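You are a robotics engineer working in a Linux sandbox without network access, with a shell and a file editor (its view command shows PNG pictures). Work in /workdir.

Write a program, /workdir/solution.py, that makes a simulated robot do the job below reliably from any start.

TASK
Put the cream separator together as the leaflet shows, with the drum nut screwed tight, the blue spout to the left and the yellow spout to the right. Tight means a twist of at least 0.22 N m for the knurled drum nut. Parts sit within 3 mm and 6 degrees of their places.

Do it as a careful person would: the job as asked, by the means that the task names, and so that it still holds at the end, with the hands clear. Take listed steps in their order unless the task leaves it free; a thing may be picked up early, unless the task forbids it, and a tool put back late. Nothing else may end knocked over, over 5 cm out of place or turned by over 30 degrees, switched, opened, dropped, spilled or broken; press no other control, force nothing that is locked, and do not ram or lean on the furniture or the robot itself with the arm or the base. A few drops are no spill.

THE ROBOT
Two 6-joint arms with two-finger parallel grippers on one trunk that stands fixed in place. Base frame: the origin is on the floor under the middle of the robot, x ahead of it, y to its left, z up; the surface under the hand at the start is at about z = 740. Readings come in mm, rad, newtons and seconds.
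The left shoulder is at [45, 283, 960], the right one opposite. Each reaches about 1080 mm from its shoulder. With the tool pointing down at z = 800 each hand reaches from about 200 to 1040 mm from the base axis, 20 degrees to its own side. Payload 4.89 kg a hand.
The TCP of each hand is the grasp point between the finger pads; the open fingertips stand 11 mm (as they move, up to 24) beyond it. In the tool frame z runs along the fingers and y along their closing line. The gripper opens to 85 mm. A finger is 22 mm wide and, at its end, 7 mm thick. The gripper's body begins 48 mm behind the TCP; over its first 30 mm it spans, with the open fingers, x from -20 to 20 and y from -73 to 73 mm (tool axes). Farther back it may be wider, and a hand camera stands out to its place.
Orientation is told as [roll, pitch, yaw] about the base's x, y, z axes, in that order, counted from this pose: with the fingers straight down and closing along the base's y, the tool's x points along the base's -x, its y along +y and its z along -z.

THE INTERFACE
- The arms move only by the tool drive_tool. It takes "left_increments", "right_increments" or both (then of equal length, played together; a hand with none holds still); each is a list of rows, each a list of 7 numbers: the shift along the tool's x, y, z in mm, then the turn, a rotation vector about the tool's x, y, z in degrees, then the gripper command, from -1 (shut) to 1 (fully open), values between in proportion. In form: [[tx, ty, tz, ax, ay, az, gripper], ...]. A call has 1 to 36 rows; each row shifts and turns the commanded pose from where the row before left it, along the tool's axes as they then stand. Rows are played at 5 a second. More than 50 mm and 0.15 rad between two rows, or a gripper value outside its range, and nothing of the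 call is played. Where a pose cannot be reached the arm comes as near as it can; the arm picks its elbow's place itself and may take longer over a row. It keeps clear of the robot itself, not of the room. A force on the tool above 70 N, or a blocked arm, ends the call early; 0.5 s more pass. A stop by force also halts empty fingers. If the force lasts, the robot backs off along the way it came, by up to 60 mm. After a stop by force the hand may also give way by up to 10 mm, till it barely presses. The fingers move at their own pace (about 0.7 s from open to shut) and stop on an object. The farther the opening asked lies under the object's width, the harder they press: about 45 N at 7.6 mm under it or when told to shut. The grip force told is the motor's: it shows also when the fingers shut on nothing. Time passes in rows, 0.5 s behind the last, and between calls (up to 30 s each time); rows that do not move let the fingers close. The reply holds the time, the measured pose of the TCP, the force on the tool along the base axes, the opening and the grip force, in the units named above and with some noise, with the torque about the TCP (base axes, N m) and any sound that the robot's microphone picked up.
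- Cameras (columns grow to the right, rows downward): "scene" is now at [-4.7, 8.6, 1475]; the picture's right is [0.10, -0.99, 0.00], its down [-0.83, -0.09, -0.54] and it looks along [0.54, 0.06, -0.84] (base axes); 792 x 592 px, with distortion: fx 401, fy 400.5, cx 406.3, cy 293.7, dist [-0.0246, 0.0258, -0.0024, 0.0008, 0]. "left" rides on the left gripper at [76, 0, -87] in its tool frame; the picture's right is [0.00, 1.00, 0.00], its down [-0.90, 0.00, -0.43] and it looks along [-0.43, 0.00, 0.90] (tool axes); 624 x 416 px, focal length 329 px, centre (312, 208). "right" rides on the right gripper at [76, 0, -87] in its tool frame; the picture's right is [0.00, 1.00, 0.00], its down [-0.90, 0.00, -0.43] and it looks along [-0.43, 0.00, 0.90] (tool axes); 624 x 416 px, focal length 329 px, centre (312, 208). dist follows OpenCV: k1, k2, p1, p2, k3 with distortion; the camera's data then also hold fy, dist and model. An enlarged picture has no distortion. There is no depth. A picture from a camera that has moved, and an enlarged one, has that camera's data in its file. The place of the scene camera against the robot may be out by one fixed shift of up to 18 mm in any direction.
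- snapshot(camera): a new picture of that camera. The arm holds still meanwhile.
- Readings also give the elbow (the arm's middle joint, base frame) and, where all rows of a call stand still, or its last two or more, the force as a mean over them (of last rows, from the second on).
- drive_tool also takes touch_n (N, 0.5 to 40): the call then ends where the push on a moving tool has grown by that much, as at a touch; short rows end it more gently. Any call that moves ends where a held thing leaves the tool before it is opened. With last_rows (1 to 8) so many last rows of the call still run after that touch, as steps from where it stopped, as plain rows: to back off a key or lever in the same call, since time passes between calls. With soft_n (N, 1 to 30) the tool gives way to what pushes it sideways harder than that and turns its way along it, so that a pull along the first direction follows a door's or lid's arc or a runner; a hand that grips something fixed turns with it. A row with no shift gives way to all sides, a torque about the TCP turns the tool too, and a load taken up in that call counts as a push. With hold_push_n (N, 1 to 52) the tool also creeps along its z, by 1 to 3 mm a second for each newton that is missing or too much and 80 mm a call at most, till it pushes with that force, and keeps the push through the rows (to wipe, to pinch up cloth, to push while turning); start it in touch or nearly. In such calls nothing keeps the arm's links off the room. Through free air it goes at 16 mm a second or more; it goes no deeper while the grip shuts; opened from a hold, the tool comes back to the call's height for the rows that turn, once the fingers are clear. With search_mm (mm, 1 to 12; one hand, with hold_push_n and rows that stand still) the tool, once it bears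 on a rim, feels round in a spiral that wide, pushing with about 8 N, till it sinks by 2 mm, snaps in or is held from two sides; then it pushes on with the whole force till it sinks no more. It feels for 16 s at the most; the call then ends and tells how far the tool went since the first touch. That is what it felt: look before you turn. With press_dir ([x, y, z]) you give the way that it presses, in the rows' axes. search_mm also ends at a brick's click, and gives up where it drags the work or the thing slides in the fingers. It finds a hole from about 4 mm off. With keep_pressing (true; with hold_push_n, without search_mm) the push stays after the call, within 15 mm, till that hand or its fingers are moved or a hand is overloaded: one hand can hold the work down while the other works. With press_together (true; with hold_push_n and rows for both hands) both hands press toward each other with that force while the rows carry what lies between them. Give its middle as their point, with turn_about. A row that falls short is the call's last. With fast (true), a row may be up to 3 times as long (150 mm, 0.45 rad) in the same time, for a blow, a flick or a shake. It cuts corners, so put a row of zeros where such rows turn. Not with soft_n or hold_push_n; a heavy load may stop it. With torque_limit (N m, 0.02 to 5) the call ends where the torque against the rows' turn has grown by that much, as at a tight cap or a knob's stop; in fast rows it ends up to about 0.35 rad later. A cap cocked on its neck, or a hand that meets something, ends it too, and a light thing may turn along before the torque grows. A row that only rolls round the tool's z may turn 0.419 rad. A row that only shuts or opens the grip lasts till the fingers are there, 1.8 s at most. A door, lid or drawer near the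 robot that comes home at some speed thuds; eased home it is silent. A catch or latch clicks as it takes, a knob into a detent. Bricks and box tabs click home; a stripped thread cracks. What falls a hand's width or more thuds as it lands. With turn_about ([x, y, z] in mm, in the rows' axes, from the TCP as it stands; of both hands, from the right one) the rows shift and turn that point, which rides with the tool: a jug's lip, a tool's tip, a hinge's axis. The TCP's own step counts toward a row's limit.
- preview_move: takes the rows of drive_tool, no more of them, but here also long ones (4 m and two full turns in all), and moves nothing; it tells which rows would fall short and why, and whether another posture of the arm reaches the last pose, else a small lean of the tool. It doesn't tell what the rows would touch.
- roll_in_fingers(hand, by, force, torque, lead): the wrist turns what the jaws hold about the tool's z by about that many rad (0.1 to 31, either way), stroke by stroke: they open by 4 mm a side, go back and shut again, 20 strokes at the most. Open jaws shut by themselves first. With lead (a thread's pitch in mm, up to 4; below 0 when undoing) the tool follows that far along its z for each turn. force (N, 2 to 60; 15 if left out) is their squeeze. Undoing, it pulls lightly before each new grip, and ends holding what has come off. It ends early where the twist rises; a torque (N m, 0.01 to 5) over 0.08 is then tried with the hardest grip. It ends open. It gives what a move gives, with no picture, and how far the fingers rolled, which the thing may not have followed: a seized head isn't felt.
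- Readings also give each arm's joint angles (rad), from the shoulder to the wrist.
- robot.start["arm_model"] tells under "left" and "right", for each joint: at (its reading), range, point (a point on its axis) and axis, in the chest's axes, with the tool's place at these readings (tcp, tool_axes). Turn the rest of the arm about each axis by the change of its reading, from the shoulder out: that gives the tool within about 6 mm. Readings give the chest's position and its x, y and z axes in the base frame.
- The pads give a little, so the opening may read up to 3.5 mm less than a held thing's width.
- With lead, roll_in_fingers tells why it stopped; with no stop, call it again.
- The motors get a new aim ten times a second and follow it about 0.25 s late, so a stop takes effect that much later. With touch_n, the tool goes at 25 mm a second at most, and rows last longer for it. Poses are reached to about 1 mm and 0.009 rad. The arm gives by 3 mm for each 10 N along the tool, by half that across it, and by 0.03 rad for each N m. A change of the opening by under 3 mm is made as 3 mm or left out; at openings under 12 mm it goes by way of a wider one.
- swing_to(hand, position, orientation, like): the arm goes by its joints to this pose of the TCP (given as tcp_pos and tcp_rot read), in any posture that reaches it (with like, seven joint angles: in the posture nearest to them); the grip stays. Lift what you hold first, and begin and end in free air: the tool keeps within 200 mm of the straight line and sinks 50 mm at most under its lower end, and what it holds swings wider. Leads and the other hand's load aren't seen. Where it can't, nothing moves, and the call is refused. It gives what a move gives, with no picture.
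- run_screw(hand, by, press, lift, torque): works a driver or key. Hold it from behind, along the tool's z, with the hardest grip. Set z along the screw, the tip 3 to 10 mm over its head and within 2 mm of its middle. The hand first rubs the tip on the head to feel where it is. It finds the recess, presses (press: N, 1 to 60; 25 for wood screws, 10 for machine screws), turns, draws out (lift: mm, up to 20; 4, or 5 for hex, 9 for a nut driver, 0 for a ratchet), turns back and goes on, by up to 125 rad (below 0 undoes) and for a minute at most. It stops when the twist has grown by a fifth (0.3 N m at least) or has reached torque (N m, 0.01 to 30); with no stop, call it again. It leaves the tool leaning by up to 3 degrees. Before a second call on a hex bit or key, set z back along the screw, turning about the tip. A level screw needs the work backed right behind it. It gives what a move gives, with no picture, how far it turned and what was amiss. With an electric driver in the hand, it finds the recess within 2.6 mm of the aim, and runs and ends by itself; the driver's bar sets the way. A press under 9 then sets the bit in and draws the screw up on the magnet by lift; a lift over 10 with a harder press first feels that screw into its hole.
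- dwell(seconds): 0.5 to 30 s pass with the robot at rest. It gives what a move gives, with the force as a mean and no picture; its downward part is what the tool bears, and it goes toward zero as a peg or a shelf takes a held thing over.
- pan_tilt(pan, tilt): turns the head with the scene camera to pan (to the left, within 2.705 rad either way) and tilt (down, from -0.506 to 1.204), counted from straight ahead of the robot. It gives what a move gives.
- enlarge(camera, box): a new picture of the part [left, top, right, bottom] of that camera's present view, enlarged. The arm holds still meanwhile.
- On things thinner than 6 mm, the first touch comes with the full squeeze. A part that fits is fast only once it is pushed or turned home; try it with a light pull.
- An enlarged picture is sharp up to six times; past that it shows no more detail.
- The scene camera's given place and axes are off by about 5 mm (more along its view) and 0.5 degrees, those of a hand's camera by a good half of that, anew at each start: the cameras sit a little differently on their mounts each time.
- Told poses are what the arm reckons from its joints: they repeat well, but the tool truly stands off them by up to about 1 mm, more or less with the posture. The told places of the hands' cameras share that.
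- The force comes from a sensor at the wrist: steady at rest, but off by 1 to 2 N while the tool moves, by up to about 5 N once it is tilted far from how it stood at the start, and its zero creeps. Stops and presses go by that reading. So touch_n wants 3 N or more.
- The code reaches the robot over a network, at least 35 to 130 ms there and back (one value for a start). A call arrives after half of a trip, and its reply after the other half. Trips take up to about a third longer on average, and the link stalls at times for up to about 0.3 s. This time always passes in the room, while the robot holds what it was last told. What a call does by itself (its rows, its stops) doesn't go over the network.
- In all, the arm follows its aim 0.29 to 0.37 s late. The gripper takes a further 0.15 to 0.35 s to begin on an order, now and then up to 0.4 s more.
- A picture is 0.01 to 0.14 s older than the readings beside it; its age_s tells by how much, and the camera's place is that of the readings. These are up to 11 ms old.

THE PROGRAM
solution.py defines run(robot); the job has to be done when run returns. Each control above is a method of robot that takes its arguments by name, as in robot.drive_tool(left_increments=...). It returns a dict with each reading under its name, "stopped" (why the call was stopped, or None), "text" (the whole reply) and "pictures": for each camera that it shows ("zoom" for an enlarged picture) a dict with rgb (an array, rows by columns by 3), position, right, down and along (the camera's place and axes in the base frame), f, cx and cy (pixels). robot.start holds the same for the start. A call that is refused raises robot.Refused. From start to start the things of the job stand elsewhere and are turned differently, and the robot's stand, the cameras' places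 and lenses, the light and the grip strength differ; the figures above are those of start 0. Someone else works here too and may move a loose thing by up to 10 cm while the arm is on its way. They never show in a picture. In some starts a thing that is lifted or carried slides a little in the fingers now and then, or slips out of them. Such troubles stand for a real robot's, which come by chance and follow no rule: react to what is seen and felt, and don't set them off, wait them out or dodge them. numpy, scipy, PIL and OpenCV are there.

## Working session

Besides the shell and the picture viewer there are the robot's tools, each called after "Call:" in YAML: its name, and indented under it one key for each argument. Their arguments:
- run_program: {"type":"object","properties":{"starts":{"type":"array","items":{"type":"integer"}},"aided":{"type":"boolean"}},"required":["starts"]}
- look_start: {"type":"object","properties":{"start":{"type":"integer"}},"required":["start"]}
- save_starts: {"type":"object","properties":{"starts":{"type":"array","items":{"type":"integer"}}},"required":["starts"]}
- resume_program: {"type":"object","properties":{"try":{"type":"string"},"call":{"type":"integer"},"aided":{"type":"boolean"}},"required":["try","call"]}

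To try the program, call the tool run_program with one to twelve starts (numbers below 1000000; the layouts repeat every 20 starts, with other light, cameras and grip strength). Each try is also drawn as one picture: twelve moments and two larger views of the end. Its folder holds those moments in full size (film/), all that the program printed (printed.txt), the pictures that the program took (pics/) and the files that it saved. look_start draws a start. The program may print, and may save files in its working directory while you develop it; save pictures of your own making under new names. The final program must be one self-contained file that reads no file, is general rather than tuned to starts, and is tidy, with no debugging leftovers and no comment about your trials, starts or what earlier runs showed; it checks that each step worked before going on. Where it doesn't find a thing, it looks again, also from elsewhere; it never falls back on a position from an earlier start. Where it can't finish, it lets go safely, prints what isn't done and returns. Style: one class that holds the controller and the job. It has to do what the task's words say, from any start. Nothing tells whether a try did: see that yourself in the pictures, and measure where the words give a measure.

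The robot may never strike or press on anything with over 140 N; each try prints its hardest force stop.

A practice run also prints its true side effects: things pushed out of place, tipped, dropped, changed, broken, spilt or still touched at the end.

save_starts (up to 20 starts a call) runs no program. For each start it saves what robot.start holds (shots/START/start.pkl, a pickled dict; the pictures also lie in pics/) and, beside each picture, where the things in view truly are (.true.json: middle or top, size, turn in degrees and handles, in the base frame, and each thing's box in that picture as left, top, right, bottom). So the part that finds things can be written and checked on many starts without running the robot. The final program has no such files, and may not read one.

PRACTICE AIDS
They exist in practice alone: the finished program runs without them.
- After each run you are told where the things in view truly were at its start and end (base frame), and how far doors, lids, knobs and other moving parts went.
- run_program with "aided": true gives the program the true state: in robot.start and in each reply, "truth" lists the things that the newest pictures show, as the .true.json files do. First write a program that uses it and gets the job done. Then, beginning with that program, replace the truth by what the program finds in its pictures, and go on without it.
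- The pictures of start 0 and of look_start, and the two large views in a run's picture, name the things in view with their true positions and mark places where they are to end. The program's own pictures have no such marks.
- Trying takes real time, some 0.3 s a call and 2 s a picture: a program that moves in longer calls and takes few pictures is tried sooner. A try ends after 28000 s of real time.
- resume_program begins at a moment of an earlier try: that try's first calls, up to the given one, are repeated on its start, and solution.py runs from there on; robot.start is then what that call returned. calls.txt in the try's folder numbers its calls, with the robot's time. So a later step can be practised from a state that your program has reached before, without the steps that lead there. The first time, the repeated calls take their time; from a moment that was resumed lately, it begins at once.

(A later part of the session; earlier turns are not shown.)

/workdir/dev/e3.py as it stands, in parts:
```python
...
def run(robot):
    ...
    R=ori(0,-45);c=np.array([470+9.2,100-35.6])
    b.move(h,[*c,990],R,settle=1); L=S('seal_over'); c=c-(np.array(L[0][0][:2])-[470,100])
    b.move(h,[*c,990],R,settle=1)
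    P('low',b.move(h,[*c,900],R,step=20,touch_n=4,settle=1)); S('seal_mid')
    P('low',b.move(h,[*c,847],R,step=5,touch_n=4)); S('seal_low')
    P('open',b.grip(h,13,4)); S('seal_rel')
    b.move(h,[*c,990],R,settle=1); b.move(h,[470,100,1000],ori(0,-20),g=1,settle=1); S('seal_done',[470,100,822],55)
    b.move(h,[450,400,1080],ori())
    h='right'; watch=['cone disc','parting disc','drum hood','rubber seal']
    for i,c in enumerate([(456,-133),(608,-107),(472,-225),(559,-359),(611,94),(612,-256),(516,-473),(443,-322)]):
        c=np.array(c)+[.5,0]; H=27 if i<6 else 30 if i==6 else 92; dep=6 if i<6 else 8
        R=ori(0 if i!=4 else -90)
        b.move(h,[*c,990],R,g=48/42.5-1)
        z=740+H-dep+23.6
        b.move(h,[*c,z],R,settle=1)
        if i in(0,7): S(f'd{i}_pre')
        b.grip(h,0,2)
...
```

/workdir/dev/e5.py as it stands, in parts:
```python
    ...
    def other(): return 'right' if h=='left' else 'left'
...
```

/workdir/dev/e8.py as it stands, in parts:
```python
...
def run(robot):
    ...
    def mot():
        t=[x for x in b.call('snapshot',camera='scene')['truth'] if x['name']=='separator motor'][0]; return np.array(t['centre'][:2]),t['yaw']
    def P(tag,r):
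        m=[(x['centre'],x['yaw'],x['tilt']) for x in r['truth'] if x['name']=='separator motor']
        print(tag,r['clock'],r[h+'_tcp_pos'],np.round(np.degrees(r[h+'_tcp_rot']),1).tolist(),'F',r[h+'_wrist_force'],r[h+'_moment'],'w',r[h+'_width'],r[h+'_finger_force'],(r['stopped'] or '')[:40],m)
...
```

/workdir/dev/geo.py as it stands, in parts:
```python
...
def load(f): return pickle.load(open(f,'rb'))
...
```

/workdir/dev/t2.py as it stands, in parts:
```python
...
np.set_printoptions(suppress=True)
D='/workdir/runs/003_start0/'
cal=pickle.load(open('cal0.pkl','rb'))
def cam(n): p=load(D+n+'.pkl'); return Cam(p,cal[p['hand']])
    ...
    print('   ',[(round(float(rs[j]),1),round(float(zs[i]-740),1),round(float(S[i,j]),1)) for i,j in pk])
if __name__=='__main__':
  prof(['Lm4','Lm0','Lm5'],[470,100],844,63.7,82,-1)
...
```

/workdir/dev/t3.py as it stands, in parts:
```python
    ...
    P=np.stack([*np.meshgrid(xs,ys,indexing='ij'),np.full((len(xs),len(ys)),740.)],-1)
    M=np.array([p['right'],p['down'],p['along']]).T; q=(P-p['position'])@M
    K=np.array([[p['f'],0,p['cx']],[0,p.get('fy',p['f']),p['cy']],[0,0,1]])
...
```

View /workdir/t.png

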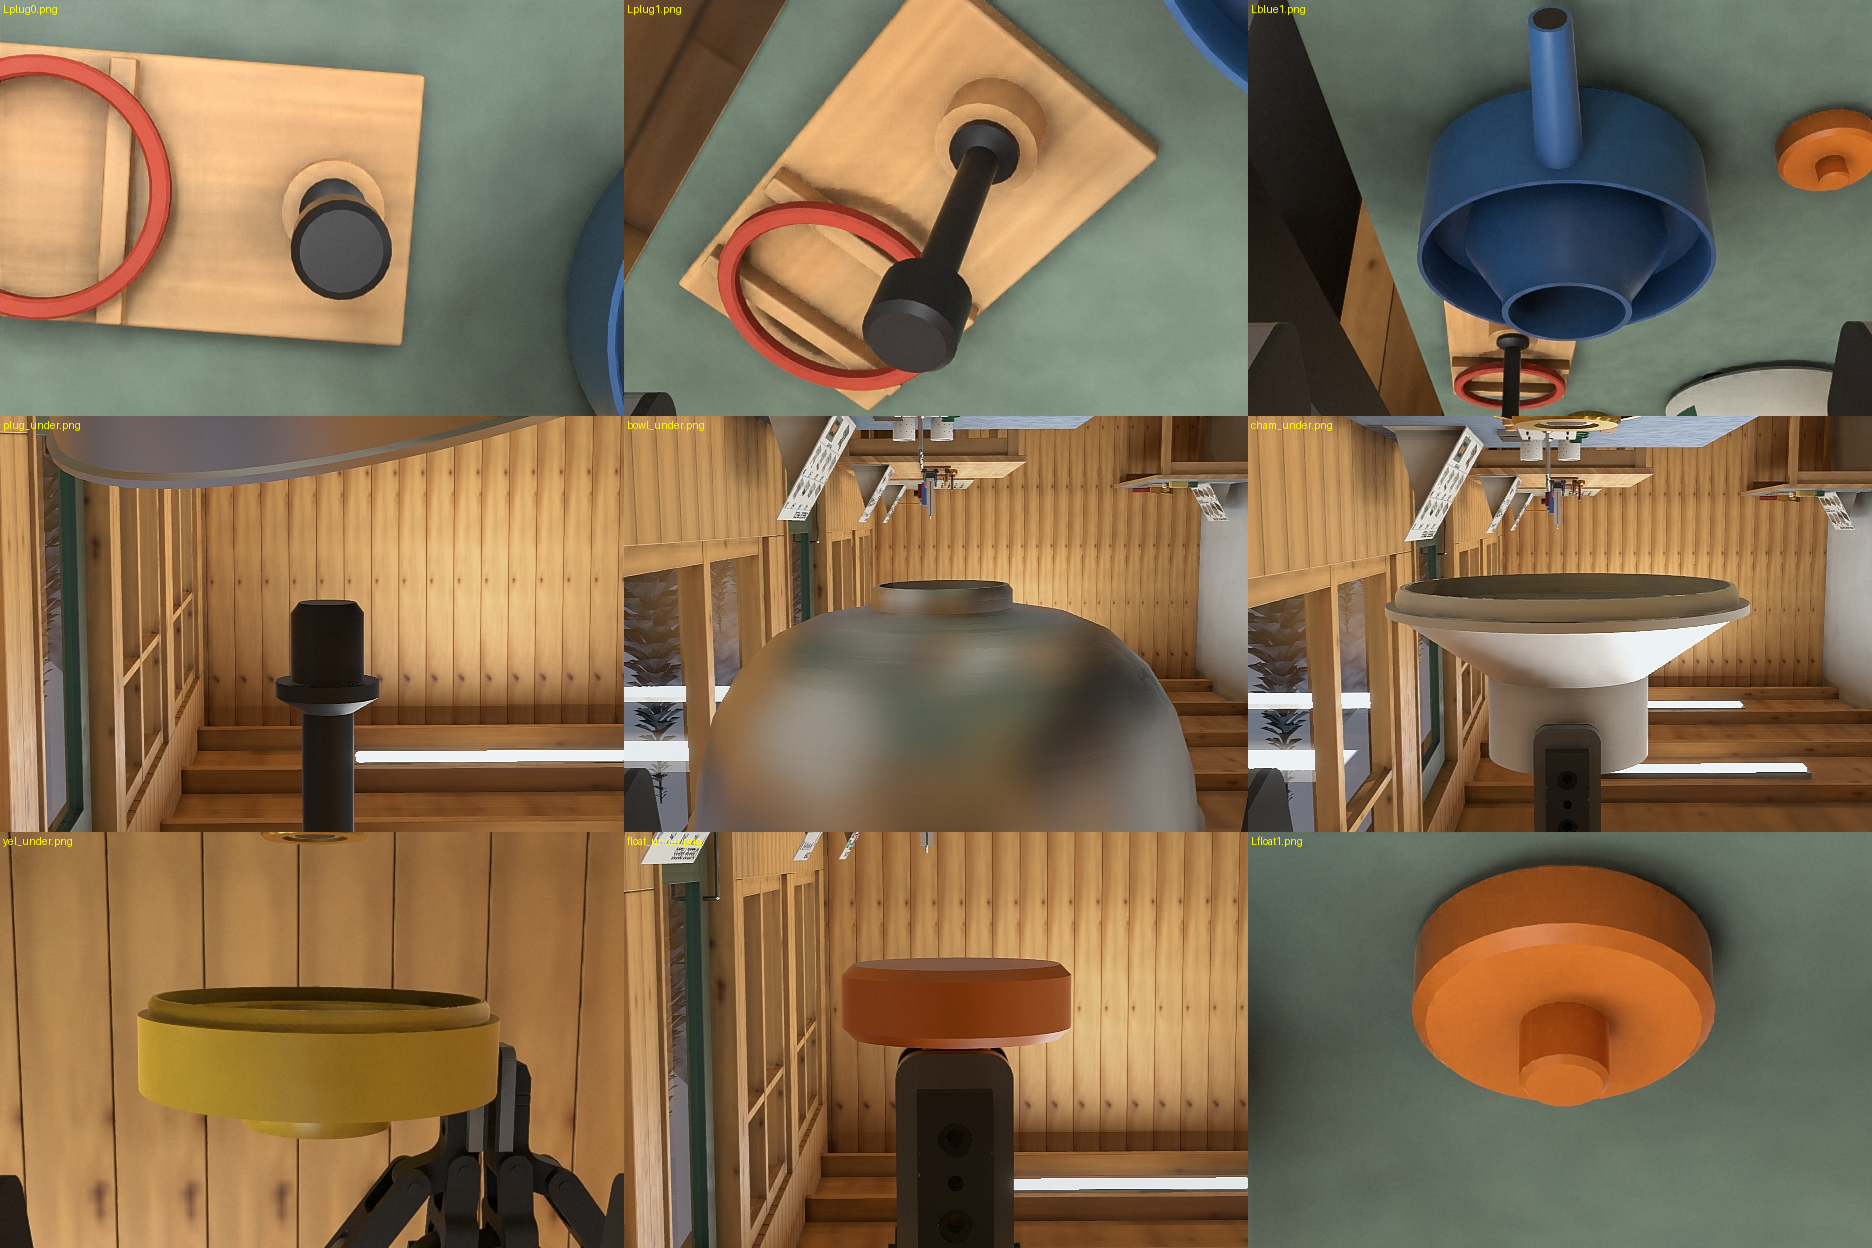

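```bash
mkdir -p /workdir/src; cd /workdir/src; cat > a_head.py <<'E'
"""Assembles a cream separator with two arms, guided by the hand cameras and by touch.

Every part is a body of revolution. Its pose is the middle of its foot (pos) and a rotation (rot)
whose z is the part's axis and whose x points along its tube, notches or lugs. Lengths are in mm,
angles in degrees.
"""
from types import SimpleNamespace as Record

import cv2
import numpy as np
from scipy.ndimage import gaussian_filter, maximum_filter
from scipy.optimize import least_squares
from scipy.spatial.transform import Rotation

TABLE = 740.0
UP = np.array([0.0, 0.0, 1.0])
LEVEL = np.eye(3)
TOOL_DOWN = np.diag([-1.0, 1.0, -1.0])
CAMERA_PLACE = np.array([76.0, 0.0, -87.0])
CAMERA_AXES = np.array([[0, 1, 0], [-0.9026, 0, -0.4305], [-0.4305, 0, 0.9026]]).T

# body: outline (radius, height) of the half section. rings: its edges that show in a picture.
PARTS = {
    'motor': Record(
        body=[(0, 0), (76, 0), (76, 22), (63.7, 72), (63.7, 104), (61.3, 104), (61.3, 66),
              (48.7, 66), (48.7, 74), (0, 74)],
        rings=[(63.7, 104), (61.3, 104), (48.7, 74)]),
    'base': Record(
        body=[(0, 0), (47, 0), (47, 8), (32, 8), (32, 11), (14, 11), (12, 30), (12, 116),
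              (9.3, 119), (0, 119)],
        rings=[(47, 8), (32, 11), (9.3, 119), (6.9, 119)]),
    'seal': Record(
        body=[(33, 0), (38.5, 0), (38.5, 6), (33, 6)],
        rings=[(38.5, 5), (33, 5), (38.5, 1), (33, 1)]),
    'disc': Record(
        body=[(28, 0), (29.3, 0), (15.4, 19), (15.4, 27), (12.3, 27), (12.3, 19)],
        rings=[(15.4, 27), (12.3, 27), (29.3, 0.5)]),
    'parting disc': Record(
        body=[(30, 0), (31, 0), (15.4, 21), (15.4, 30), (12.3, 30), (12.3, 21)],
        rings=[(15.4, 30), (12.3, 30), (31, 0.5)]),
    'hood': Record(
        body=[(37, 0), (38.7, 0), (38.7, 51), (17, 80), (17, 91), (15.8, 92), (12.3, 92),
              (12.3, 80), (37, 50)],
        rings=[(15.8, 92), (12.3, 92), (38.7, 51), (38.7, 0.5)]),
    'nut': Record(
        body=[(11.4, 0), (18.5, 0), (18.5, 13), (11.4, 13)],
        rings=[(18, 13), (11.4, 13), (18.5, 0.5), (11.4, 0.5)]),
    'blue spout': Record(
        body=[(0, 0), (61, 0), (63.7, 6), (63.7, 52), (61.4, 52), (61.4, 30), (45, 35),
              (26.7, 74), (24.1, 74), (24.1, 5), (0, 5)],
        rings=[(63.7, 52), (61.4, 52), (26.7, 74), (24.1, 74)]),
    'yellow spout': Record(
        body=[(0, 0), (61, 0), (63.7, 6), (63.7, 30.5), (61.4, 30.5), (61.4, 10), (45, 15),
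              (26.7, 45.5), (24.1, 45.5), (24.1, 5), (0, 5)],
        rings=[(63.7, 30.5), (61.4, 30.5), (26.7, 45.5), (24.1, 45.5)]),
    'chamber': Record(
        body=[(0, 0), (61, 0), (64, 6), (64, 8), (28.5, 30), (28.5, 62), (26.7, 62), (26.7, 33),
              (0, 33)],
        rings=[(64, 8), (28.5, 62), (26.7, 62)]),
    'float': Record(
        body=[(0, 0), (20, 0), (22, 2), (22, 12.4), (19.8, 14), (6.5, 14), (6.5, 23), (5.6, 24),
              (0, 24)],
        rings=[(22, 12.4), (22, 2), (19.8, 14), (5.6, 24)]),
    'bowl': Record(
        body=[(0, 0), (25, 0), (25, 7), (65, 22), (85, 50), (91, 82), (87.5, 82), (82, 50),
              (63, 25), (25, 10), (10.7, 10), (10.7, 26.5), (8.6, 26.5), (8.6, 3), (0, 3)],
        rings=[(91, 82), (87.5, 82), (10.7, 26.5), (8.6, 26.5)]),
    'stopper': Record(
        body=[(0, 0), (6.3, 0), (7.6, 2.5), (7.6, 17), (11, 17), (11, 20), (5.5, 24), (5.5, 80),
              (11, 82), (11, 98), (9.3, 100), (0, 100)],
        rings=[(11, 98), (11, 82), (11, 20), (7.6, 2.5)]),
}


class SeparatorJob:
E
cat > c_vision.py <<'E'
    # ------------------------------------------------------------------ geometry

    @staticmethod
    def turn(axis, angle):
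        return Rotation.from_euler(axis, angle, degrees=True).as_matrix()

    @staticmethod
    def wrap(angle, period=360):
        return (angle + period / 2) % period - period / 2

    @staticmethod
    def heading(rot):
        return np.degrees(np.arctan2(rot[1, 0], rot[0, 0]))

    @staticmethod
    def lean(rot):
        return np.degrees(np.arccos(np.clip(rot[2, 2], -1, 1)))

    @staticmethod
    def circle(radius, height, angles):
        """Points round a part's axis; the arguments broadcast against each other."""
        radius, height, angles = np.broadcast_arrays(radius, height, np.radians(angles))
        return np.stack([radius * np.cos(angles), radius * np.sin(angles), height], -1)

    @staticmethod
    def tip(width):
        """How far the fingertips stand beyond the TCP at an opening."""
        return np.sqrt(57.5 ** 2 - (width / 2 - 5.5) ** 2) - 33

    def tool(self, yaw=0.0, tilt=0.0):
        """Orientation of a tool that points down; tilt leans the fingers away from the camera."""
        return self.turn('z', yaw) @ self.turn('y', -tilt) @ TOOL_DOWN

    def finger_boxes(self, width):
        """One finger as boxes (x, y and z ranges in the tool frame); the other mirrors it."""
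        gap, tip = width / 2, self.tip(width)
        return [((-11, 11), (gap, gap + 7.5), (tip - 12, tip)),
                ((-11, 11), (gap, gap + 14), (tip - 38, tip - 12)),
                ((-19, 19), (min(gap + 3, 22), gap + 32), (tip - 58, tip - 38)),
                ((-19, 19), (12, 62 + gap / 4), (-85, tip - 58))]

    # ------------------------------------------------------------------ pictures

    def make_view(self, hand, picture, width):
        """A picture with its camera's corrected place; what the fingers hide is blanked."""
        left, _, right = np.linalg.svd(np.array([picture[k] for k in ('right', 'down', 'along')]).T)
        view = Record(hand=hand, image=picture['rgb'].astype(np.float32), f=picture['f'],
                      centre=np.array([picture['cx'], picture['cy']]),
                      told=(np.array(picture['position'], float), left @ right))
        self.mount(view, self.offsets[hand])
        tool = view.told[1] @ CAMERA_AXES.T
        tcp = view.told[0] - tool @ CAMERA_PLACE
        hidden = np.zeros(view.image.shape[:2], np.uint8)
        for box in self.finger_boxes(width):
            corners = np.stack(np.meshgrid(*box), -1).reshape(-1, 3)
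            for side in (1, -1):
                outline = self.project(view, tcp + (corners * [1, side, 1]) @ tool.T)
                cv2.fillConvexPoly(hidden, cv2.convexHull(outline.astype(np.int32)), 1)
        margin = 1 + 2 * int(view.f / 160)
        view.image[cv2.dilate(hidden, np.ones((margin, margin), np.uint8)) > 0] = np.nan
        return view

    @staticmethod
    def mount(view, offset):
        """Corrects a view for how its camera sits on the hand (shift in mm, turn in mrad)."""
        origin, axes = view.told
        view.origin = origin + axes @ offset[:3]
        view.axes = axes @ Rotation.from_rotvec(offset[3:] * 1e-3).as_matrix()

    @staticmethod
    def project(view, points):
        local = (points - view.origin) @ view.axes
        return local[..., :2] / np.maximum(local[..., 2:], 5) * view.f + view.centre

    def sample(self, view, points, image=None):
        """Colours at a 2-D array of points; NaN where the view doesn't show them."""
        pixels = (self.project(view, points) - 0.5).astype(np.float32)
        return cv2.remap(view.image if image is None else image, pixels, None, cv2.INTER_LINEAR,
                         borderValue=(np.nan,) * 3)

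    def exposed(self, name, points, eye):
        """Which points of a part its own body doesn't hide from an eye; all in the part's frame."""
        if name not in self.sections:
            section = np.zeros((520, 400), np.uint8)
            cv2.fillPoly(section, [np.int32(np.array(PARTS[name].body) * 4)], 1)
            self.sections[name] = cv2.erode(section, np.ones((3, 3), np.uint8)) > 0
        rays = eye - points
        rays /= np.linalg.norm(rays, axis=-1, keepdims=True)
        path = points[..., None, :] + rays[..., None, :] * np.arange(1.5, 130)[:, None]
        radius = np.clip(np.hypot(path[..., 0], path[..., 1]) * 4, 0, 399).astype(int)
        height = np.clip(path[..., 2] * 4, -1, 519).astype(int)
        return ~self.sections[name][height, radius].any(-1)

    # ------------------------------------------------------------------ finding parts

    def candidates(self, name, view, pos, rot, reach, step, count=1):
        """The places in the plane of a part's foot where its rings match a picture best."""
        scale = view.f / np.linalg.norm(pos - view.origin)
        image = cv2.GaussianBlur(view.image, (0, 0), max(0.4 * step * scale, 0.5))
        half = int(reach / step)
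        match = seen = 0
        for height in {z for _, z in PARTS[name].rings}:
            radii = [r / step for r, z in PARTS[name].rings if z == height]
            rim = int(max(radii)) + 2
            line = np.arange(-half - rim, half + rim + 1) * step
            plane = np.stack(np.broadcast_arrays(line[None], line[:, None], height), -1)
            patch = self.sample(view, pos + plane @ rot.T, image)
            gy, gx = np.gradient(patch, axis=(0, 1))
            xx, yy, xy = (gx * gx).sum(-1), (gy * gy).sum(-1), (gx * gy).sum(-1)
            power = xx + yy + 40
            y, x = np.mgrid[-rim:rim + 1, -rim:rim + 1]
            ring = sum(np.clip(1 - abs(np.hypot(x, y) - r), 0, 1) / (2 * np.pi * r) for r in radii)
            twice = 2 * np.arctan2(y, x)
            along, across, valid = (
                cv2.filter2D(np.nan_to_num(field).astype(np.float32), -1,
                             (ring * kernel).astype(np.float32))[rim:-rim, rim:-rim]
                for field, kernel in (((xx - yy) / power, np.cos(twice)),
                                      (2 * xy / power, np.sin(twice)), (np.isfinite(power), 1)))
            match, seen = match + along + across, seen + valid
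        match = match / np.maximum(seen, 0.6 * len(PARTS[name].rings))
        rows, columns = np.nonzero(match == maximum_filter(match, int(15 / step)))
        best = np.argsort(-match[rows, columns])[:count]
        return [(match[i, j], pos + rot @ [(j - half) * step, (i - half) * step, 0])
                for i, j in zip(rows[best], columns[best])]

    def edges(self, name, view, pos, rot, window):
        """The edges in a picture that lie within a window (mm) of a part's rings."""
        rings = np.array(PARTS[name].rings)
        angles = np.arange(0, 360, 3.0)
        points = self.circle(rings[:, :1], rings[:, 1:], angles)
        pixels = self.project(view, pos + points @ rot.T)
        tangent = np.roll(pixels, -1, 1) - np.roll(pixels, 1, 1)
        normal = tangent[..., ::-1] * [1, -1] / (np.linalg.norm(tangent, axis=-1)[..., None] + 1e-9)
        scale = view.f / np.maximum((pos + points @ rot.T - view.origin) @ view.axes[:, 2], 5)
        pitch = np.maximum(window * scale, 1.2) / 10
        steps = np.arange(-16, 17)
        probes = pixels[:, :, None] + normal[:, :, None] * (pitch[..., None] * steps)[..., None]
        colours = cv2.remap(view.image, (probes - 0.5).astype(np.float32).reshape(-1, 33, 2), None,
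                            cv2.INTER_LINEAR, borderValue=(np.nan,) * 3).reshape(-1, 120, 33, 3)
        slope = gaussian_filter(colours, (0, 0.7, 1.5, 0), order=(0, 0, 1, 0), truncate=3,
                                mode=('nearest', 'wrap', 'nearest', 'nearest'))[:, :, 5:-5]
        slope = np.linalg.norm(slope, axis=-1) / pitch[..., None]
        shown = np.isfinite(slope).all(-1) & self.exposed(name, points, (view.origin - pos) @ rot)
        slope = np.nan_to_num(slope)
        peaks = (slope[..., 1:-1] > slope[..., :-2]) & (slope[..., 1:-1] >= slope[..., 2:])
        merit = peaks * np.sqrt(slope[..., 1:-1]) * np.exp(-(steps[6:-6] / 12) ** 2)
        best = merit.argmax(-1)[..., None]
        before, peak, after = (np.take_along_axis(slope, best + k, -1)[..., 0] for k in range(3))
        shift = best[..., 0] - 10 + (after - before) / (2 * (2 * peak - before - after) + 1e-9)
        found = shown & peaks.any(-1) & (peak > 1.5)
        return Record(view=view, points=points[found], normal=normal[found], scale=scale[found],
                      pixels=(pixels + normal * (pitch * shift)[..., None])[found],
                      weight=np.sqrt(peak / (peak + 8))[found], shown=shown.sum(), total=shown.size)

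    def misfit(self, edges, pos, rot):
        """How far (mm) each edge lies from its ring."""
        gaps = self.project(edges.view, pos + edges.points @ rot.T) - edges.pixels
        return (gaps * edges.normal).sum(-1) / edges.scale

    def fit(self, name, views, pos, rot, play, frame=LEVEL, windows=(2.0, 1.2, 0.8)):
        """Fits a part's rings to pictures.

        play: how far the pose may be off, as shifts along and turns about the axes of frame.
        The result's match is the share of the visible rings that has an edge right on it.
        """
        play = np.array(play, float)

        def moved(change):
            change = change * play
            spin = Rotation.from_rotvec(np.radians(frame @ change[3:])).as_matrix()
            return pos + frame @ change[:3], spin @ rot

        def residuals(change):
            gaps = [self.misfit(e, *moved(change)) * e.weight / (window / 6) for e in found]
            gaps = np.concatenate(gaps)
            return np.concatenate([np.sign(gaps) * np.sqrt(np.log1p(gaps ** 2)), 3 * change])

        change = np.zeros(6)
        for window in windows:
            found = [self.edges(name, view, *moved(change), window) for view in views]
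            change = least_squares(residuals, change, x_scale=1 / np.maximum(play, 0.1),
                                   max_nfev=15).x
        pos, rot = moved(change)
        found = [self.edges(name, view, pos, rot, 1.2) for view in views]
        hits = sum((e.weight * (abs(self.misfit(e, pos, rot)) < 0.2 + 0.4 / e.scale)).sum()
                   for e in found)
        return Record(name=name, pos=pos, rot=rot,
                      match=hits / max(sum(e.shown for e in found), 0.25 * found[0].total))
E
cd ../dev; cat > vlib.py <<'E'
import pickle,numpy as np,cv2,time,glob,json
from PIL import Image
np.set_printoptions(suppress=True,precision=2,linewidth=170)
src=open('/workdir/src/a_head.py').read()+open('/workdir/src/c_vision.py').read()
import os
if os.path.exists('/workdir/src/d_scene.py'): src+=open('/workdir/src/d_scene.py').read()
exec(src)
def job():
    j=SeparatorJob.__new__(SeparatorJob); j.offsets={'left':np.zeros(6),'right':np.zeros(6)}; j.sections={}; return j
def ld(j,f,w=85):
    p=pickle.load(open(f if f.endswith('.pkl') else f+'.pkl','rb')); v=j.make_view(p['hand'],p,w); v.p=p; return v
def draw(j,v,things,out=None,k=1):
    im=np.nan_to_num(v.image,nan=120).astype(np.uint8); im=(im*.5+v.p['rgb']*.5).astype(np.uint8) if hasattr(v,'p') else im
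    im=cv2.resize(im,None,fx=k,fy=k,interpolation=cv2.INTER_CUBIC)
    for t in things:
        rings=np.array(PARTS[t.name].rings); P=j.circle(rings[:,:1],rings[:,1:],np.arange(0,360,5.))
        ok=j.exposed(t.name,P,(v.origin-t.pos)@t.rot)
        for u in j.project(v,t.pos+P[ok]@t.rot.T)*k:
            if 0<=u[0]<im.shape[1] and 0<=u[1]<im.shape[0]: im[int(u[1]),int(u[0])]=(255,0,255)
    if out: Image.fromarray(im).save(out)
    return im
def sheet(ims,cols=3,out='/workdir/t.png'):
    ims=list(ims); h=max(i.shape[0] for i in ims); w=max(i.shape[1] for i in ims)
    ims=[np.pad(i,((0,h-i.shape[0]),(0,w-i.shape[1]),(0,0))) for i in ims]
    while len(ims)%cols: ims.append(ims[0]*0)
    Image.fromarray(np.vstack([np.hstack(ims[i:i+cols]) for i in range(0,len(ims),cols)])).save(out)
E
cat > t5.py <<'E'
from vlib import *
j=job(); j.offsets=pickle.load(open('cal0.pkl','rb')); print(j.offsets)
D='/workdir/runs/003_start0/'
L=[('motor',['Lm0','Lm1','Lm4','Lm5','Lm6'],(470,100)),('base',['Rbase0','Rbase1'],(296,-92)),('seal',['Lseal0','Lseal1'],(273,176)),('disc',['Rdisc0','Rdisc1'],(457,-133)),('parting disc',['Rpart0','Rpart1'],(517,-473)),('hood',['Rhood0','Rhood1'],(444,-322)),('nut',['Lnut0','Lnut1'],(335,55)),('blue spout',['Lblue0','Lblue1'],(310,399)),('yellow spout',['Ryel0','Ryel1'],(301,-242)),('chamber',['Lcham0','Lcham1'],(584,266)),('float',['Lfloat0','Lfloat1'],(427,423)),('bowl',['Lbowl0','Lbowl1'],(596,506)),('stopper',['Lplug0','Lplug1'],(281,264))]
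ims=[]
for n,fs,xy in L:
    z=740+{'seal':16,'stopper':6}.get(n,0); V=[ld(j,D+f) for f in fs]; t=time.time()
    c=[j.candidates(n,v,np.array([*xy,z])+[3,-4,0.],LEVEL,15,.6)[0] for v in V]; t1=time.time()-t
    F=[j.fit(n,[v],p,LEVEL,(3,3,0,0,0,0)) for v,(s,p) in zip(V,c)]
    f=j.fit(n,V,F[0].pos,LEVEL,(3,3,3,0,0,0))
    print(n,[round(float(s),2) for s,p in c],[round(x.match,2) for x in F],[x.pos[:2] for x in F[:2]],f.pos,round(f.match,2),round(t1,2),round(time.time()-t,2))
    # per ring free r,z
    o=[]
    for k,(r,zz) in enumerate(PARTS[n].rings):
        E=[j.edges(n,v,x.pos,LEVEL,.9) for v,x in zip(V,F)]
        def res(d):
            out=[]
            for e,x in zip(E,F):
                m=(abs(np.hypot(*e.points[:,:2].T)-r)<.01)&(abs(e.points[:,2]-zz)<.01)
                e2=Record(**vars(e)); e2.points=e.points*[1+d[0]/r,1+d[0]/r,1]+[0,0,d[1]]
                out.append((j.misfit(e2,x.pos,LEVEL)*e.weight)[m])
            return np.concatenate(out+[np.array(d)*.1])
        s=least_squares(res,[0,0],loss='cauchy',f_scale=.1); o.append((round(r+s.x[0],2),round(zz+s.x[1],1),len(s.fun),round(float(np.median(abs(s.fun))),2)))
    print('    ',[tuple(map(float,a)) for a in o])
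    ims.append(draw(j,V[1],[F[1]]))
sheet(ims[1:],3)
E
python3 t5.py
```

```text
{'left': array([-0.95,  1.75,  0.21,  0.48,  0.44,  2.78]), 'right': array([-4.01,  0.61,  2.58,  1.6 ,  5.09, -2.81])}
motor [0.82, 0.84, 0.91, 0.61, 0.71] [np.float64(0.77), np.float64(0.78), np.float64(0.89), np.float64(0.63), np.float64(0.67)] [array([469.01, 100.43]), array([469.32, 100.75])] [469.55 100.45 739.24] 0.82 0.24 0.51
     [(63.49, 104.1, 602.0, 0.1), (61.31, 104.1, 589.0, 0.09), (48.52, 74.0, 500.0, 0.08)]
base [0.9, 0.8] [np.float64(0.81), np.float64(0.79)] [array([296.71, -92.12]), array([296.36, -93.31])] [296.66 -92.05 739.41] 0.78 0.06 0.21
     [(46.59, 8.5, 230.0, 0.2), (31.92, 10.8, 215.0, 0.15), (9.34, 119.0, 242.0, 0.04), (6.91, 119.0, 242.0, 0.05)]
seal [0.89, 0.52] [np.float64(0.53), np.float64(0.49)] [array([272.16, 176.44]), array([272.92, 177.95])] [272.56 176.37 754.57] 0.55 0.06 0.2
     [(38.34, 4.9, 169.0, 0.09), (32.72, 5.2, 221.0, 0.13), (38.72, 1.5, 44.0, 0.03), (33.09, 0.8, 176.0, 0.11)]
disc [0.84, 0.71] [np.float64(0.63), np.float64(0.76)] [array([ 458.33, -133.24]), array([ 457.75, -132.56])] [ 458.37 -133.14  739.61] 0.52 0.03 0.15
     [(15.41, 27.0, 242.0, 0.01), (12.34, 27.0, 242.0, 0.01), (28.89, 0.3, 200.0, 0.07)]
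parting disc [0.87, 0.78] [np.float64(0.72), np.float64(0.8)] [array([ 517.66, -473.97]), array([ 517.05, -473.6 ])] [ 517.71 -473.78  739.52] 0.82 0.03 0.14
     [(15.39, 30.0, 242.0, 0.01), (12.33, 30.0, 242.0, 0.01), (30.81, 0.3, 210.0, 0.06)]
hood [0.57, 0.58] [np.float64(0.83), np.float64(0.79)] [array([ 445.44, -322.74]), array([ 444.97, -322.47])] [ 445.43 -322.61  739.68] 0.8 0.06 0.17
     [(15.89, 92.0, 242.0, 0.02), (12.33, 92.0, 242.0, 0.02), (38.57, 50.8, 203.0, 0.07), (38.72, 0.6, 59.0, 0.05)]
nut [0.87, 0.5] [np.float64(0.76), np.float64(0.63)] [array([330.61,  57.2 ]), array([330.9 ,  57.35])] [330.69  57.2  739.86] 0.7 0.03 0.13
     [(17.96, 13.0, 242.0, 0.01), (11.39, 13.0, 242.0, 0.01), (17.89, -1.0, 77.0, 0.04), (11.35, 0.0, 104.0, 0.05)]
blue spout [0.92, 0.79] [np.float64(0.93), np.float64(0.8)] [array([311.13, 400.13]), array([311.33, 402.05])] [311.26 400.11 739.05] 0.9 0.07 0.21
     [(63.39, 52.2, 225.0, 0.06), (61.28, 52.2, 223.0, 0.04), (26.78, 73.9, 242.0, 0.03), (24.17, 74.0, 242.0, 0.04)]
yellow spout [0.91, 0.87] [np.float64(0.6), np.float64(0.55)] [array([ 298.81, -242.5 ]), array([ 298.64, -242.77])] [ 298.82 -242.61  740.83] 0.68 0.08 0.23
     [(63.68, 31.6, 242.0, 0.1), (61.56, 31.5, 242.0, 0.09), (26.9, 45.4, 242.0, 0.06), (24.21, 45.5, 242.0, 0.07)]
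chamber [0.87, 0.79] [np.float64(0.85), np.float64(0.66)] [array([583.56, 266.1 ]), array([582.16, 266.24])] [583.63 266.14 740.19] 0.63 0.07 0.21
     [(63.92, 7.3, 220.0, 0.14), (28.76, 62.1, 242.0, 0.03), (26.64, 62.0, 238.0, 0.03)]
float [0.87, 0.67] [np.float64(0.66), np.float64(0.68)] [array([426.19, 423.8 ]), array([426.39, 424.71])] [426.32 423.77 739.29] 0.72 0.05 0.18
     [(21.79, 12.0, 229.0, 0.02), (21.77, 2.0, 59.0, 0.02), (19.79, 14.0, 233.0, 0.02), (5.44, 23.9, 242.0, 0.02)]
bowl [0.85, 0.79] [np.float64(0.86), np.float64(0.9)] [array([596.41, 506.6 ]), array([594.37, 506.63])] [596.03 506.54 739.21] 0.51 0.11 0.26
     [(91.19, 82.0, 242.0, 0.06), (87.62, 82.0, 242.0, 0.05), (10.89, 26.5, 242.0, 0.06), (8.41, 26.6, 242.0, 0.08)]
stopper [0.48, 0.33] [np.float64(0.43), np.float64(0.3)] [array([279.68, 263.54]), array([279.59, 264.33])] [279.84 263.52 744.45] 0.46 0.03 0.16
     [(10.82, 97.1, 218.0, 0.06), (10.96, 82.5, 102.0, 0.06), (10.68, 19.5, 155.0, 0.23), (7.66, 3.0, 59.0, 0.16)]
```

View /workdir/t.png

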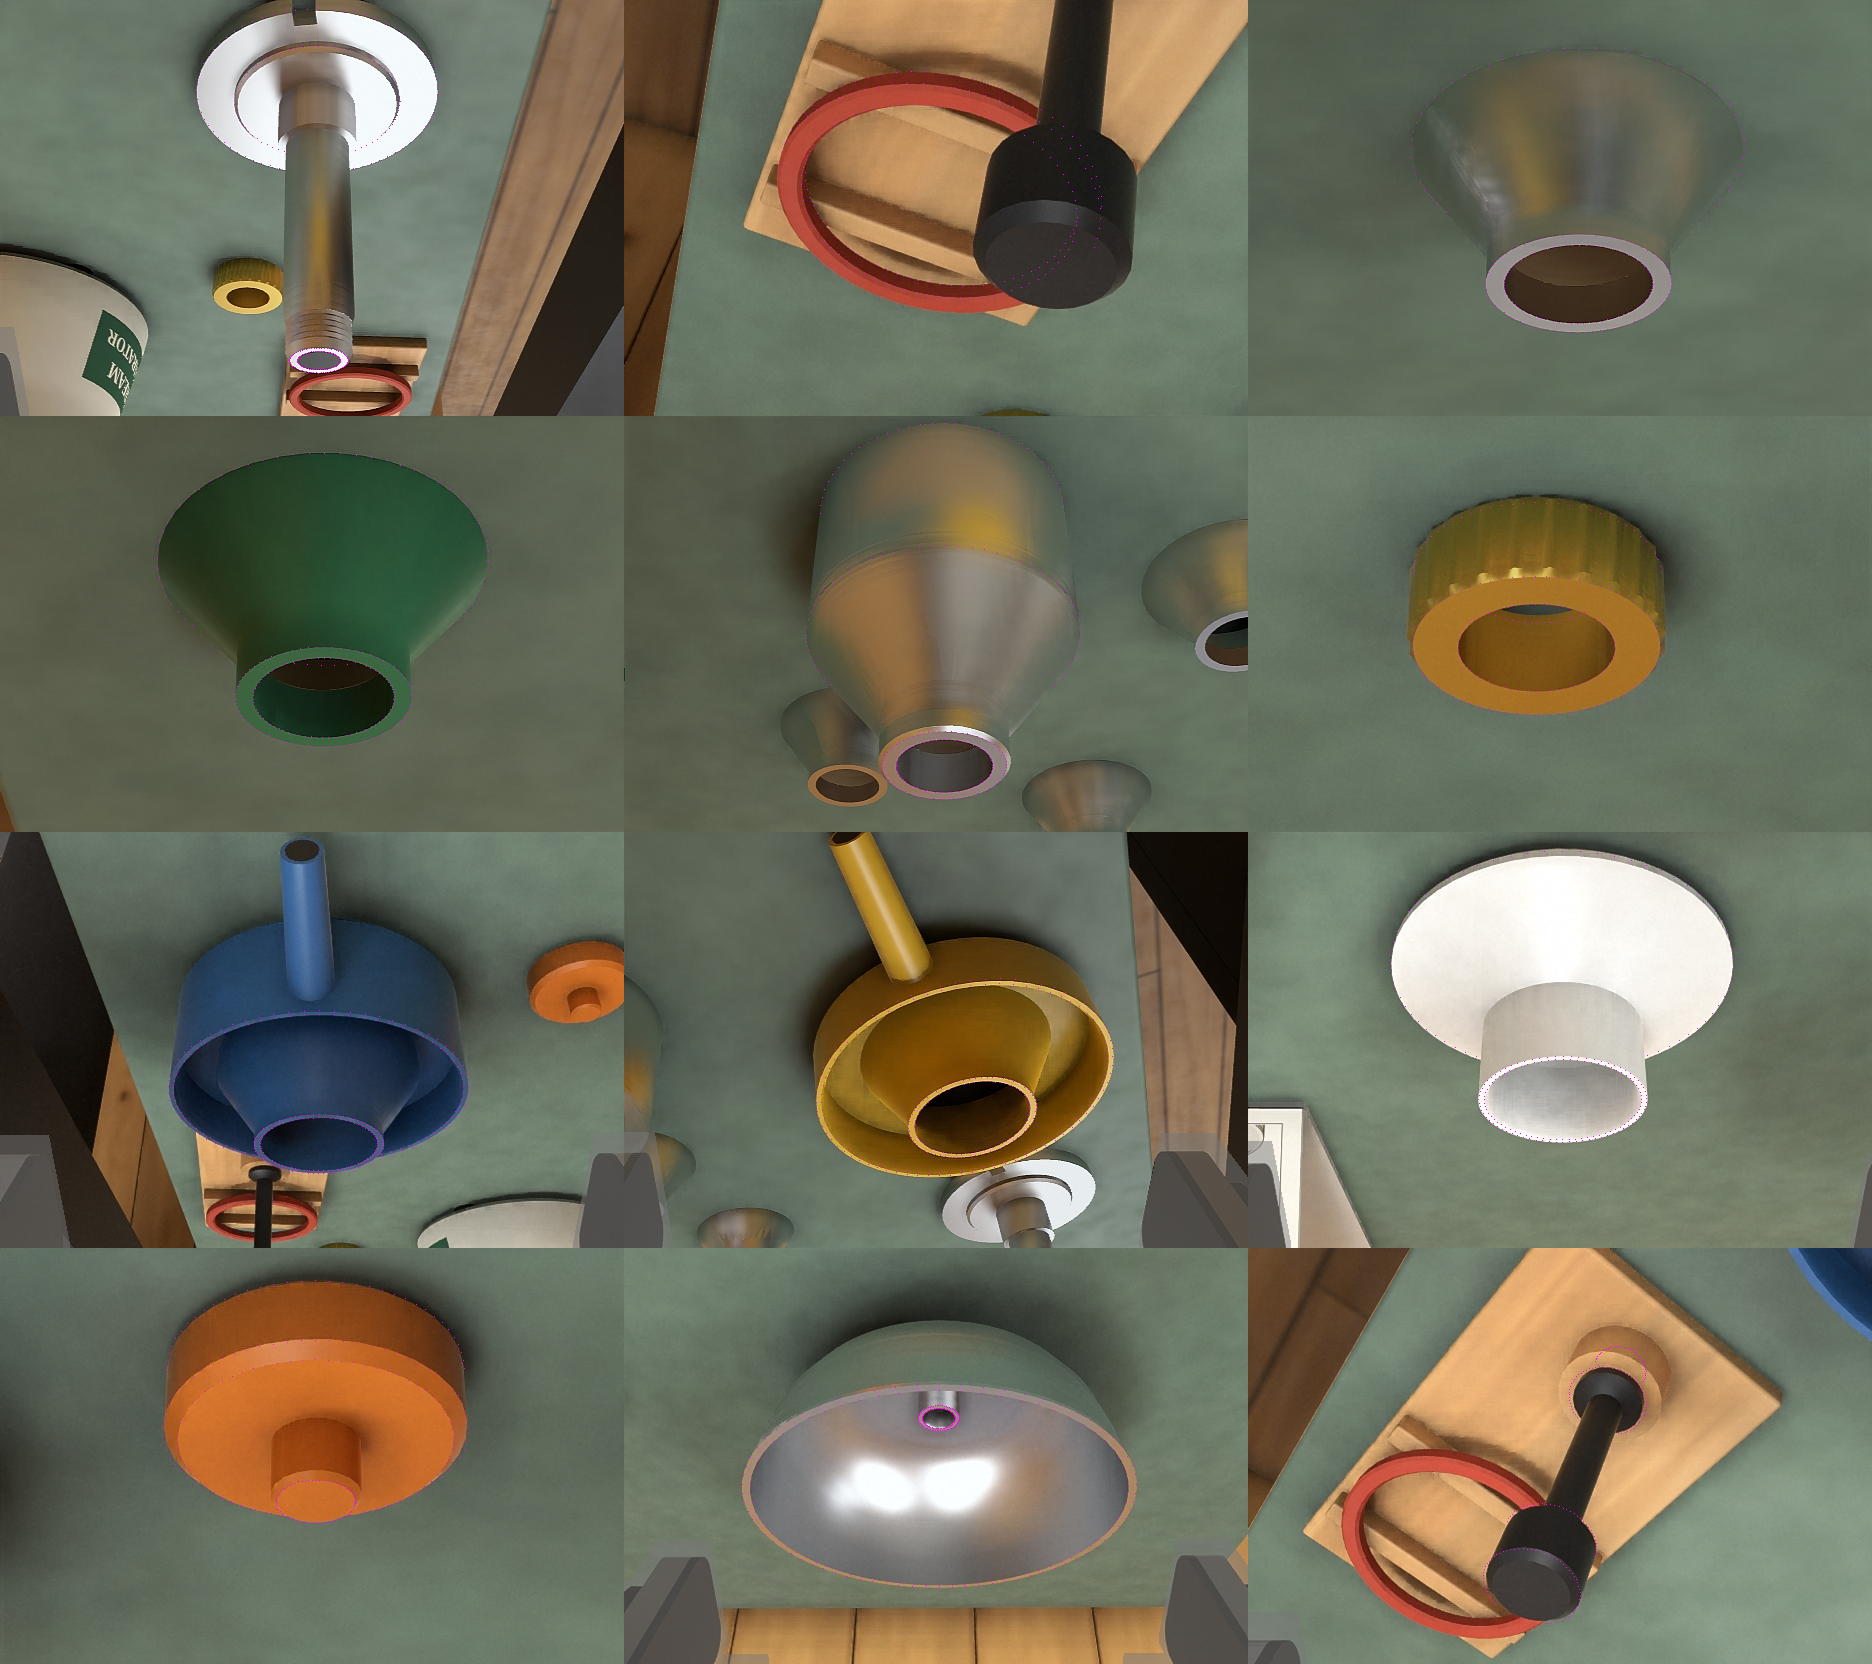

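```bash
cd /workdir/src; python3 - <<'E'
s=open('a_head.py').read()
for a,b in [("rings=[(63.7, 104), (61.3, 104), (48.7, 74)]","rings=[(63.5, 104), (61.3, 104), (48.5, 74)]"),
("rings=[(47, 8), (32, 11),","rings=[(46.8, 8), (31.9, 11),"),
("rings=[(38.5, 5), (33, 5), (38.5, 1), (33, 1)]","rings=[(38.4, 5), (32.8, 5), (38.6, 1), (33, 1)]"),
("(29.3, 0.5)]","(28.9, 0.3)]"),("(31, 0.5)]","(30.8, 0.3)]"),
("rings=[(15.8, 92), (12.3, 92), (38.7, 51), (38.7, 0.5)]","rings=[(15.9, 92), (12.3, 92), (38.6, 51), (38.7, 0.5)]"),
("(18.5, 0.5), (11.4, 0.5)]","(18.5, 0.5), (11.4, 0)]"),
("rings=[(63.7, 52), (61.4, 52), (26.7, 74), (24.1, 74)]","rings=[(63.5, 52), (61.4, 52), (26.8, 74), (24.2, 74)]"),
("(63.7, 30.5), (61.4, 30.5), (61.4, 10), (45, 15),\n              (26.7, 45.5), (24.1, 45.5)","(63.7, 32), (61.4, 32), (61.4, 10), (45, 15),\n              (26.7, 46), (24.1, 46)"),
("rings=[(63.7, 30.5), (61.4, 30.5), (26.7, 45.5), (24.1, 45.5)]","rings=[(63.5, 32), (61.4, 32), (26.8, 46), (24.2, 46)]"),
("rings=[(64, 8), (28.5, 62), (26.7, 62)]","rings=[(63.9, 7.5), (28.7, 62), (26.6, 62)]"),
("rings=[(22, 12.4), (22, 2), (19.8, 14), (5.6, 24)]","rings=[(21.8, 12), (21.8, 2), (19.8, 14), (5.5, 24)]"),
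("rings=[(91, 82), (87.5, 82), (10.7, 26.5), (8.6, 26.5)]","rings=[(91.1, 82), (87.6, 82), (10.8, 26.5), (8.5, 26.5)]"),
("rings=[(11, 98), (11, 82), (11, 20), (7.6, 2.5)]","rings=[(10.9, 97.5), (10.9, 82.5), (10.8, 19.5), (7.6, 3)]")]:
    assert a in s,a; s=s.replace(a,b)
open('a_head.py','w').write(s)
E
cd ../dev; cat > t6.py <<'E'
from vlib import *
def calib(j,V,pos,verbose=True):
    F=[j.fit('motor',[v],j.candidates('motor',v,pos,LEVEL,14,.7)[0][1],LEVEL,(3,3,3,0,0,0)) for v in V]
    poses=[f.pos for f in F]; x=np.r_[np.zeros(6),pos]
    for soft in (1,.3,.2):
        E=[j.edges('motor',v,p,LEVEL,1.) for v,p in zip(V,poses)]
        def res(x,split=False):
            for v in V: j.mount(v,x[:6])
            o=[j.misfit(e,x[6:],LEVEL)*e.weight for e in E]
            return o if split else np.concatenate(o+[x[:6]*.1,[(x[8]-740)*.3]])
        x=least_squares(res,x,loss='soft_l1',f_scale=soft).x
        r=res(x,True)
        poses=[j.fit('motor',[v],x[6:],LEVEL,(3,3,3,0,0,0)).pos for v in V]
    if verbose: print(x,[round(float(np.median(abs(a))),2) for a in r]); print('   ',np.array(poses).T-x[6:,None])
    return x
if __name__=='__main__':
  out={}
  for s in (102,107,108):
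    for h in ('left','right'):
        j=job(); V=[ld(j,f'/workdir/runs/012_start{s}/cal_{h}{i}') for i in range(7)]
        T=[t for t in V[0].p['truth'] if t['name']=='separator motor'][0]; pos=np.array([*T['centre'][:2],740.]); print(s,h,pos)
        t=time.time(); out[s,h]=calib(j,V,pos)
        for sub in ((0,1,2,5),(0,2,4,6),(3,5,1,0),(2,5,6)):
            for v in V: j.mount(v,np.zeros(6))
            print('  ',sub,calib(j,[V[i] for i in sub],pos,False))
  pickle.dump(out,open('cal1.pkl','wb'))
E
python3 t6.py
```

```text
102 left [557.  90. 740.]
[  1.95  -3.15  -0.06  -4.59  -1.07   5.13 555.38  89.57 738.96] [0.12, 0.13, 0.05, 0.08, 0.09, 0.09, 0.08]
    [[ 0.18  0.18  0.01  0.04 -0.13  0.    0.09]
 [-0.08 -0.14 -0.02  0.06 -0.06  0.03 -0.01]
 [ 0.54 -0.24 -0.11  0.21  0.21  0.15 -0.22]]
   (0, 1, 2, 5) [  1.88  -4.15   0.59  -7.62  -0.39   2.55 555.4   89.63 738.38]
   (0, 2, 4, 6) [  1.76  -3.4    0.5   -5.09  -0.68   5.6  555.37  89.44 738.43]
   (3, 5, 1, 0) [  1.89  -3.44   0.22  -5.51  -0.52   2.33 555.45  89.62 738.8 ]
   (2, 5, 6) [  1.42  -3.33  -0.63  -6.7    1.71  -0.05 555.37  89.66 739.6 ]
102 right [557.  90. 740.]
[ -0.43  -0.65   5.45   3.88  -1.78   5.02 557.54  91.36 740.14] [0.08, 0.21, 0.16, 0.08, 0.07, 0.13, 0.15]
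    [[-0.1  -0.03  0.22  0.02 -0.07  0.13 -0.32]
 [-0.02 -0.17  0.03 -0.12  0.07 -0.03 -0.02]
 [-0.18  0.45 -0.25 -0.13  0.01  0.21  0.06]]
   (0, 1, 2, 5) [ -0.52   0.32   4.73   6.4   -1.17   4.11 557.7   91.43 740.92]
   (0, 2, 4, 6) [ -0.63  -1.16   6.21   2.12  -1.3   -1.98 557.5   91.27 739.35]
   (3, 5, 1, 0) [ -0.12  -0.3    4.91   5.08  -3.24   8.42 557.51  91.23 740.73]
   (2, 5, 6) [ -1.35   1.61   1.63   3.55   3.06  -4.42 557.68  91.48 744.61]
107 left [455.  76. 740.]
[  2.14  -2.03   4.97   0.28  -5.02  -0.5  454.38  76.94 738.6 ] [0.1, 0.12, 0.12, 0.11, 0.08, 0.16, 0.15]
    [[ 0.01  0.36  0.21 -0.1  -0.03  0.03  0.03]
 [ 0.11 -0.03 -0.17 -0.09 -0.05 -0.15 -0.07]
 [ 0.45 -0.37 -0.27  0.22  0.31  0.4  -0.46]]
   (0, 1, 2, 5) [  2.06  -2.18   4.93  -0.59  -5.02   1.74 454.48  76.95 738.68]
   (0, 2, 4, 6) [  2.16  -2.49   5.5   -1.51  -5.7    4.15 454.46  76.81 738.07]
   (3, 5, 1, 0) [  2.41  -2.4    5.2   -0.82  -5.93   1.2  454.33  77.01 738.5 ]
   (2, 5, 6) [  1.12  -0.2    1.92   1.22  -0.42  -3.25 454.47  76.9  741.87]
107 right [455.  76. 740.]
[  4.1   -1.08   1.62  -3.75  -7.54  10.14 453.34  77.3  739.56] [0.11, 0.15, 0.13, 0.1, 0.07, 0.14, 0.15]
    [[ 0.    0.28  0.19  0.01  0.06 -0.02 -0.16]
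 [ 0.1  -0.23 -0.29 -0.02 -0.04 -0.04  0.09]
 [ 0.37 -0.35 -0.29  0.27  0.06  0.32 -0.08]]
   (0, 1, 2, 5) [  4.31  -1.65   1.76  -5.83  -8.72  13.03 453.38  77.23 739.41]
   (0, 2, 4, 6) [  3.91  -1.     1.68  -3.47  -6.96   8.5  453.37  77.28 739.44]
   (3, 5, 1, 0) [  4.56  -1.21   1.73  -4.06  -9.38  13.37 453.29  77.31 739.56]
   (2, 5, 6) [  2.64   1.06  -2.49  -4.03  -0.72   0.61 453.41  77.32 744.18]
108 left [509.  -9. 740.]
[ -0.31   1.89   6.09  -2.24   0.64  -3.07 509.01  -8.35 739.16] [0.09, 0.14, 0.07, 0.09, 0.08, 0.09, 0.11]
    [[ 0.05  0.11  0.05 -0.    0.03 -0.02 -0.2 ]
 [-0.05 -0.2   0.06 -0.04  0.01  0.16  0.05]
 [ 0.38  0.01  0.05  0.23 -0.16 -0.17  0.1 ]]
   (0, 1, 2, 5) [ -0.2    1.51   6.18  -3.71   0.18  -2.78 509.06  -8.37 739.1 ]
   (0, 2, 4, 6) [ -0.4    2.01   6.36  -1.62   1.    -7.4  509.    -8.37 738.92]
   (3, 5, 1, 0) [ -0.02   1.72   5.95  -2.88  -0.62  -1.   508.99  -8.41 739.31]
   (2, 5, 6) [  0.02   2.51   4.4   -4.03  -1.16  -2.32 509.02  -8.3  741.15]
108 right [509.  -9. 740.]
[ -1.81   2.07   3.56   2.78   4.92 -10.36 509.84  -7.76 738.55] [0.09, 0.15, 0.1, 0.1, 0.17, 0.22, 0.06]
    [[ 0.04 -0.11  0.03 -0.04  0.27 -0.23 -0.09]
 [ 0.14 -0.17 -0.09  0.02 -0.03 -0.11  0.06]
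 [-0.12  0.39  0.08 -0.19  0.02 -0.18  0.07]]
   (0, 1, 2, 5) [ -1.71   1.74   3.72   1.86   3.25  -1.9  509.78  -7.96 738.41]
   (0, 2, 4, 6) [ -1.36   2.1    3.48   2.63   3.37 -11.37 509.93  -7.67 738.66]
   (3, 5, 1, 0) [ -1.65   2.9    3.08   6.07   3.52  -2.36 509.68  -7.87 738.94]
   (2, 5, 6) [ -1.28   0.84   4.3   -1.26   0.96   1.67 509.73  -7.92 737.85]
```

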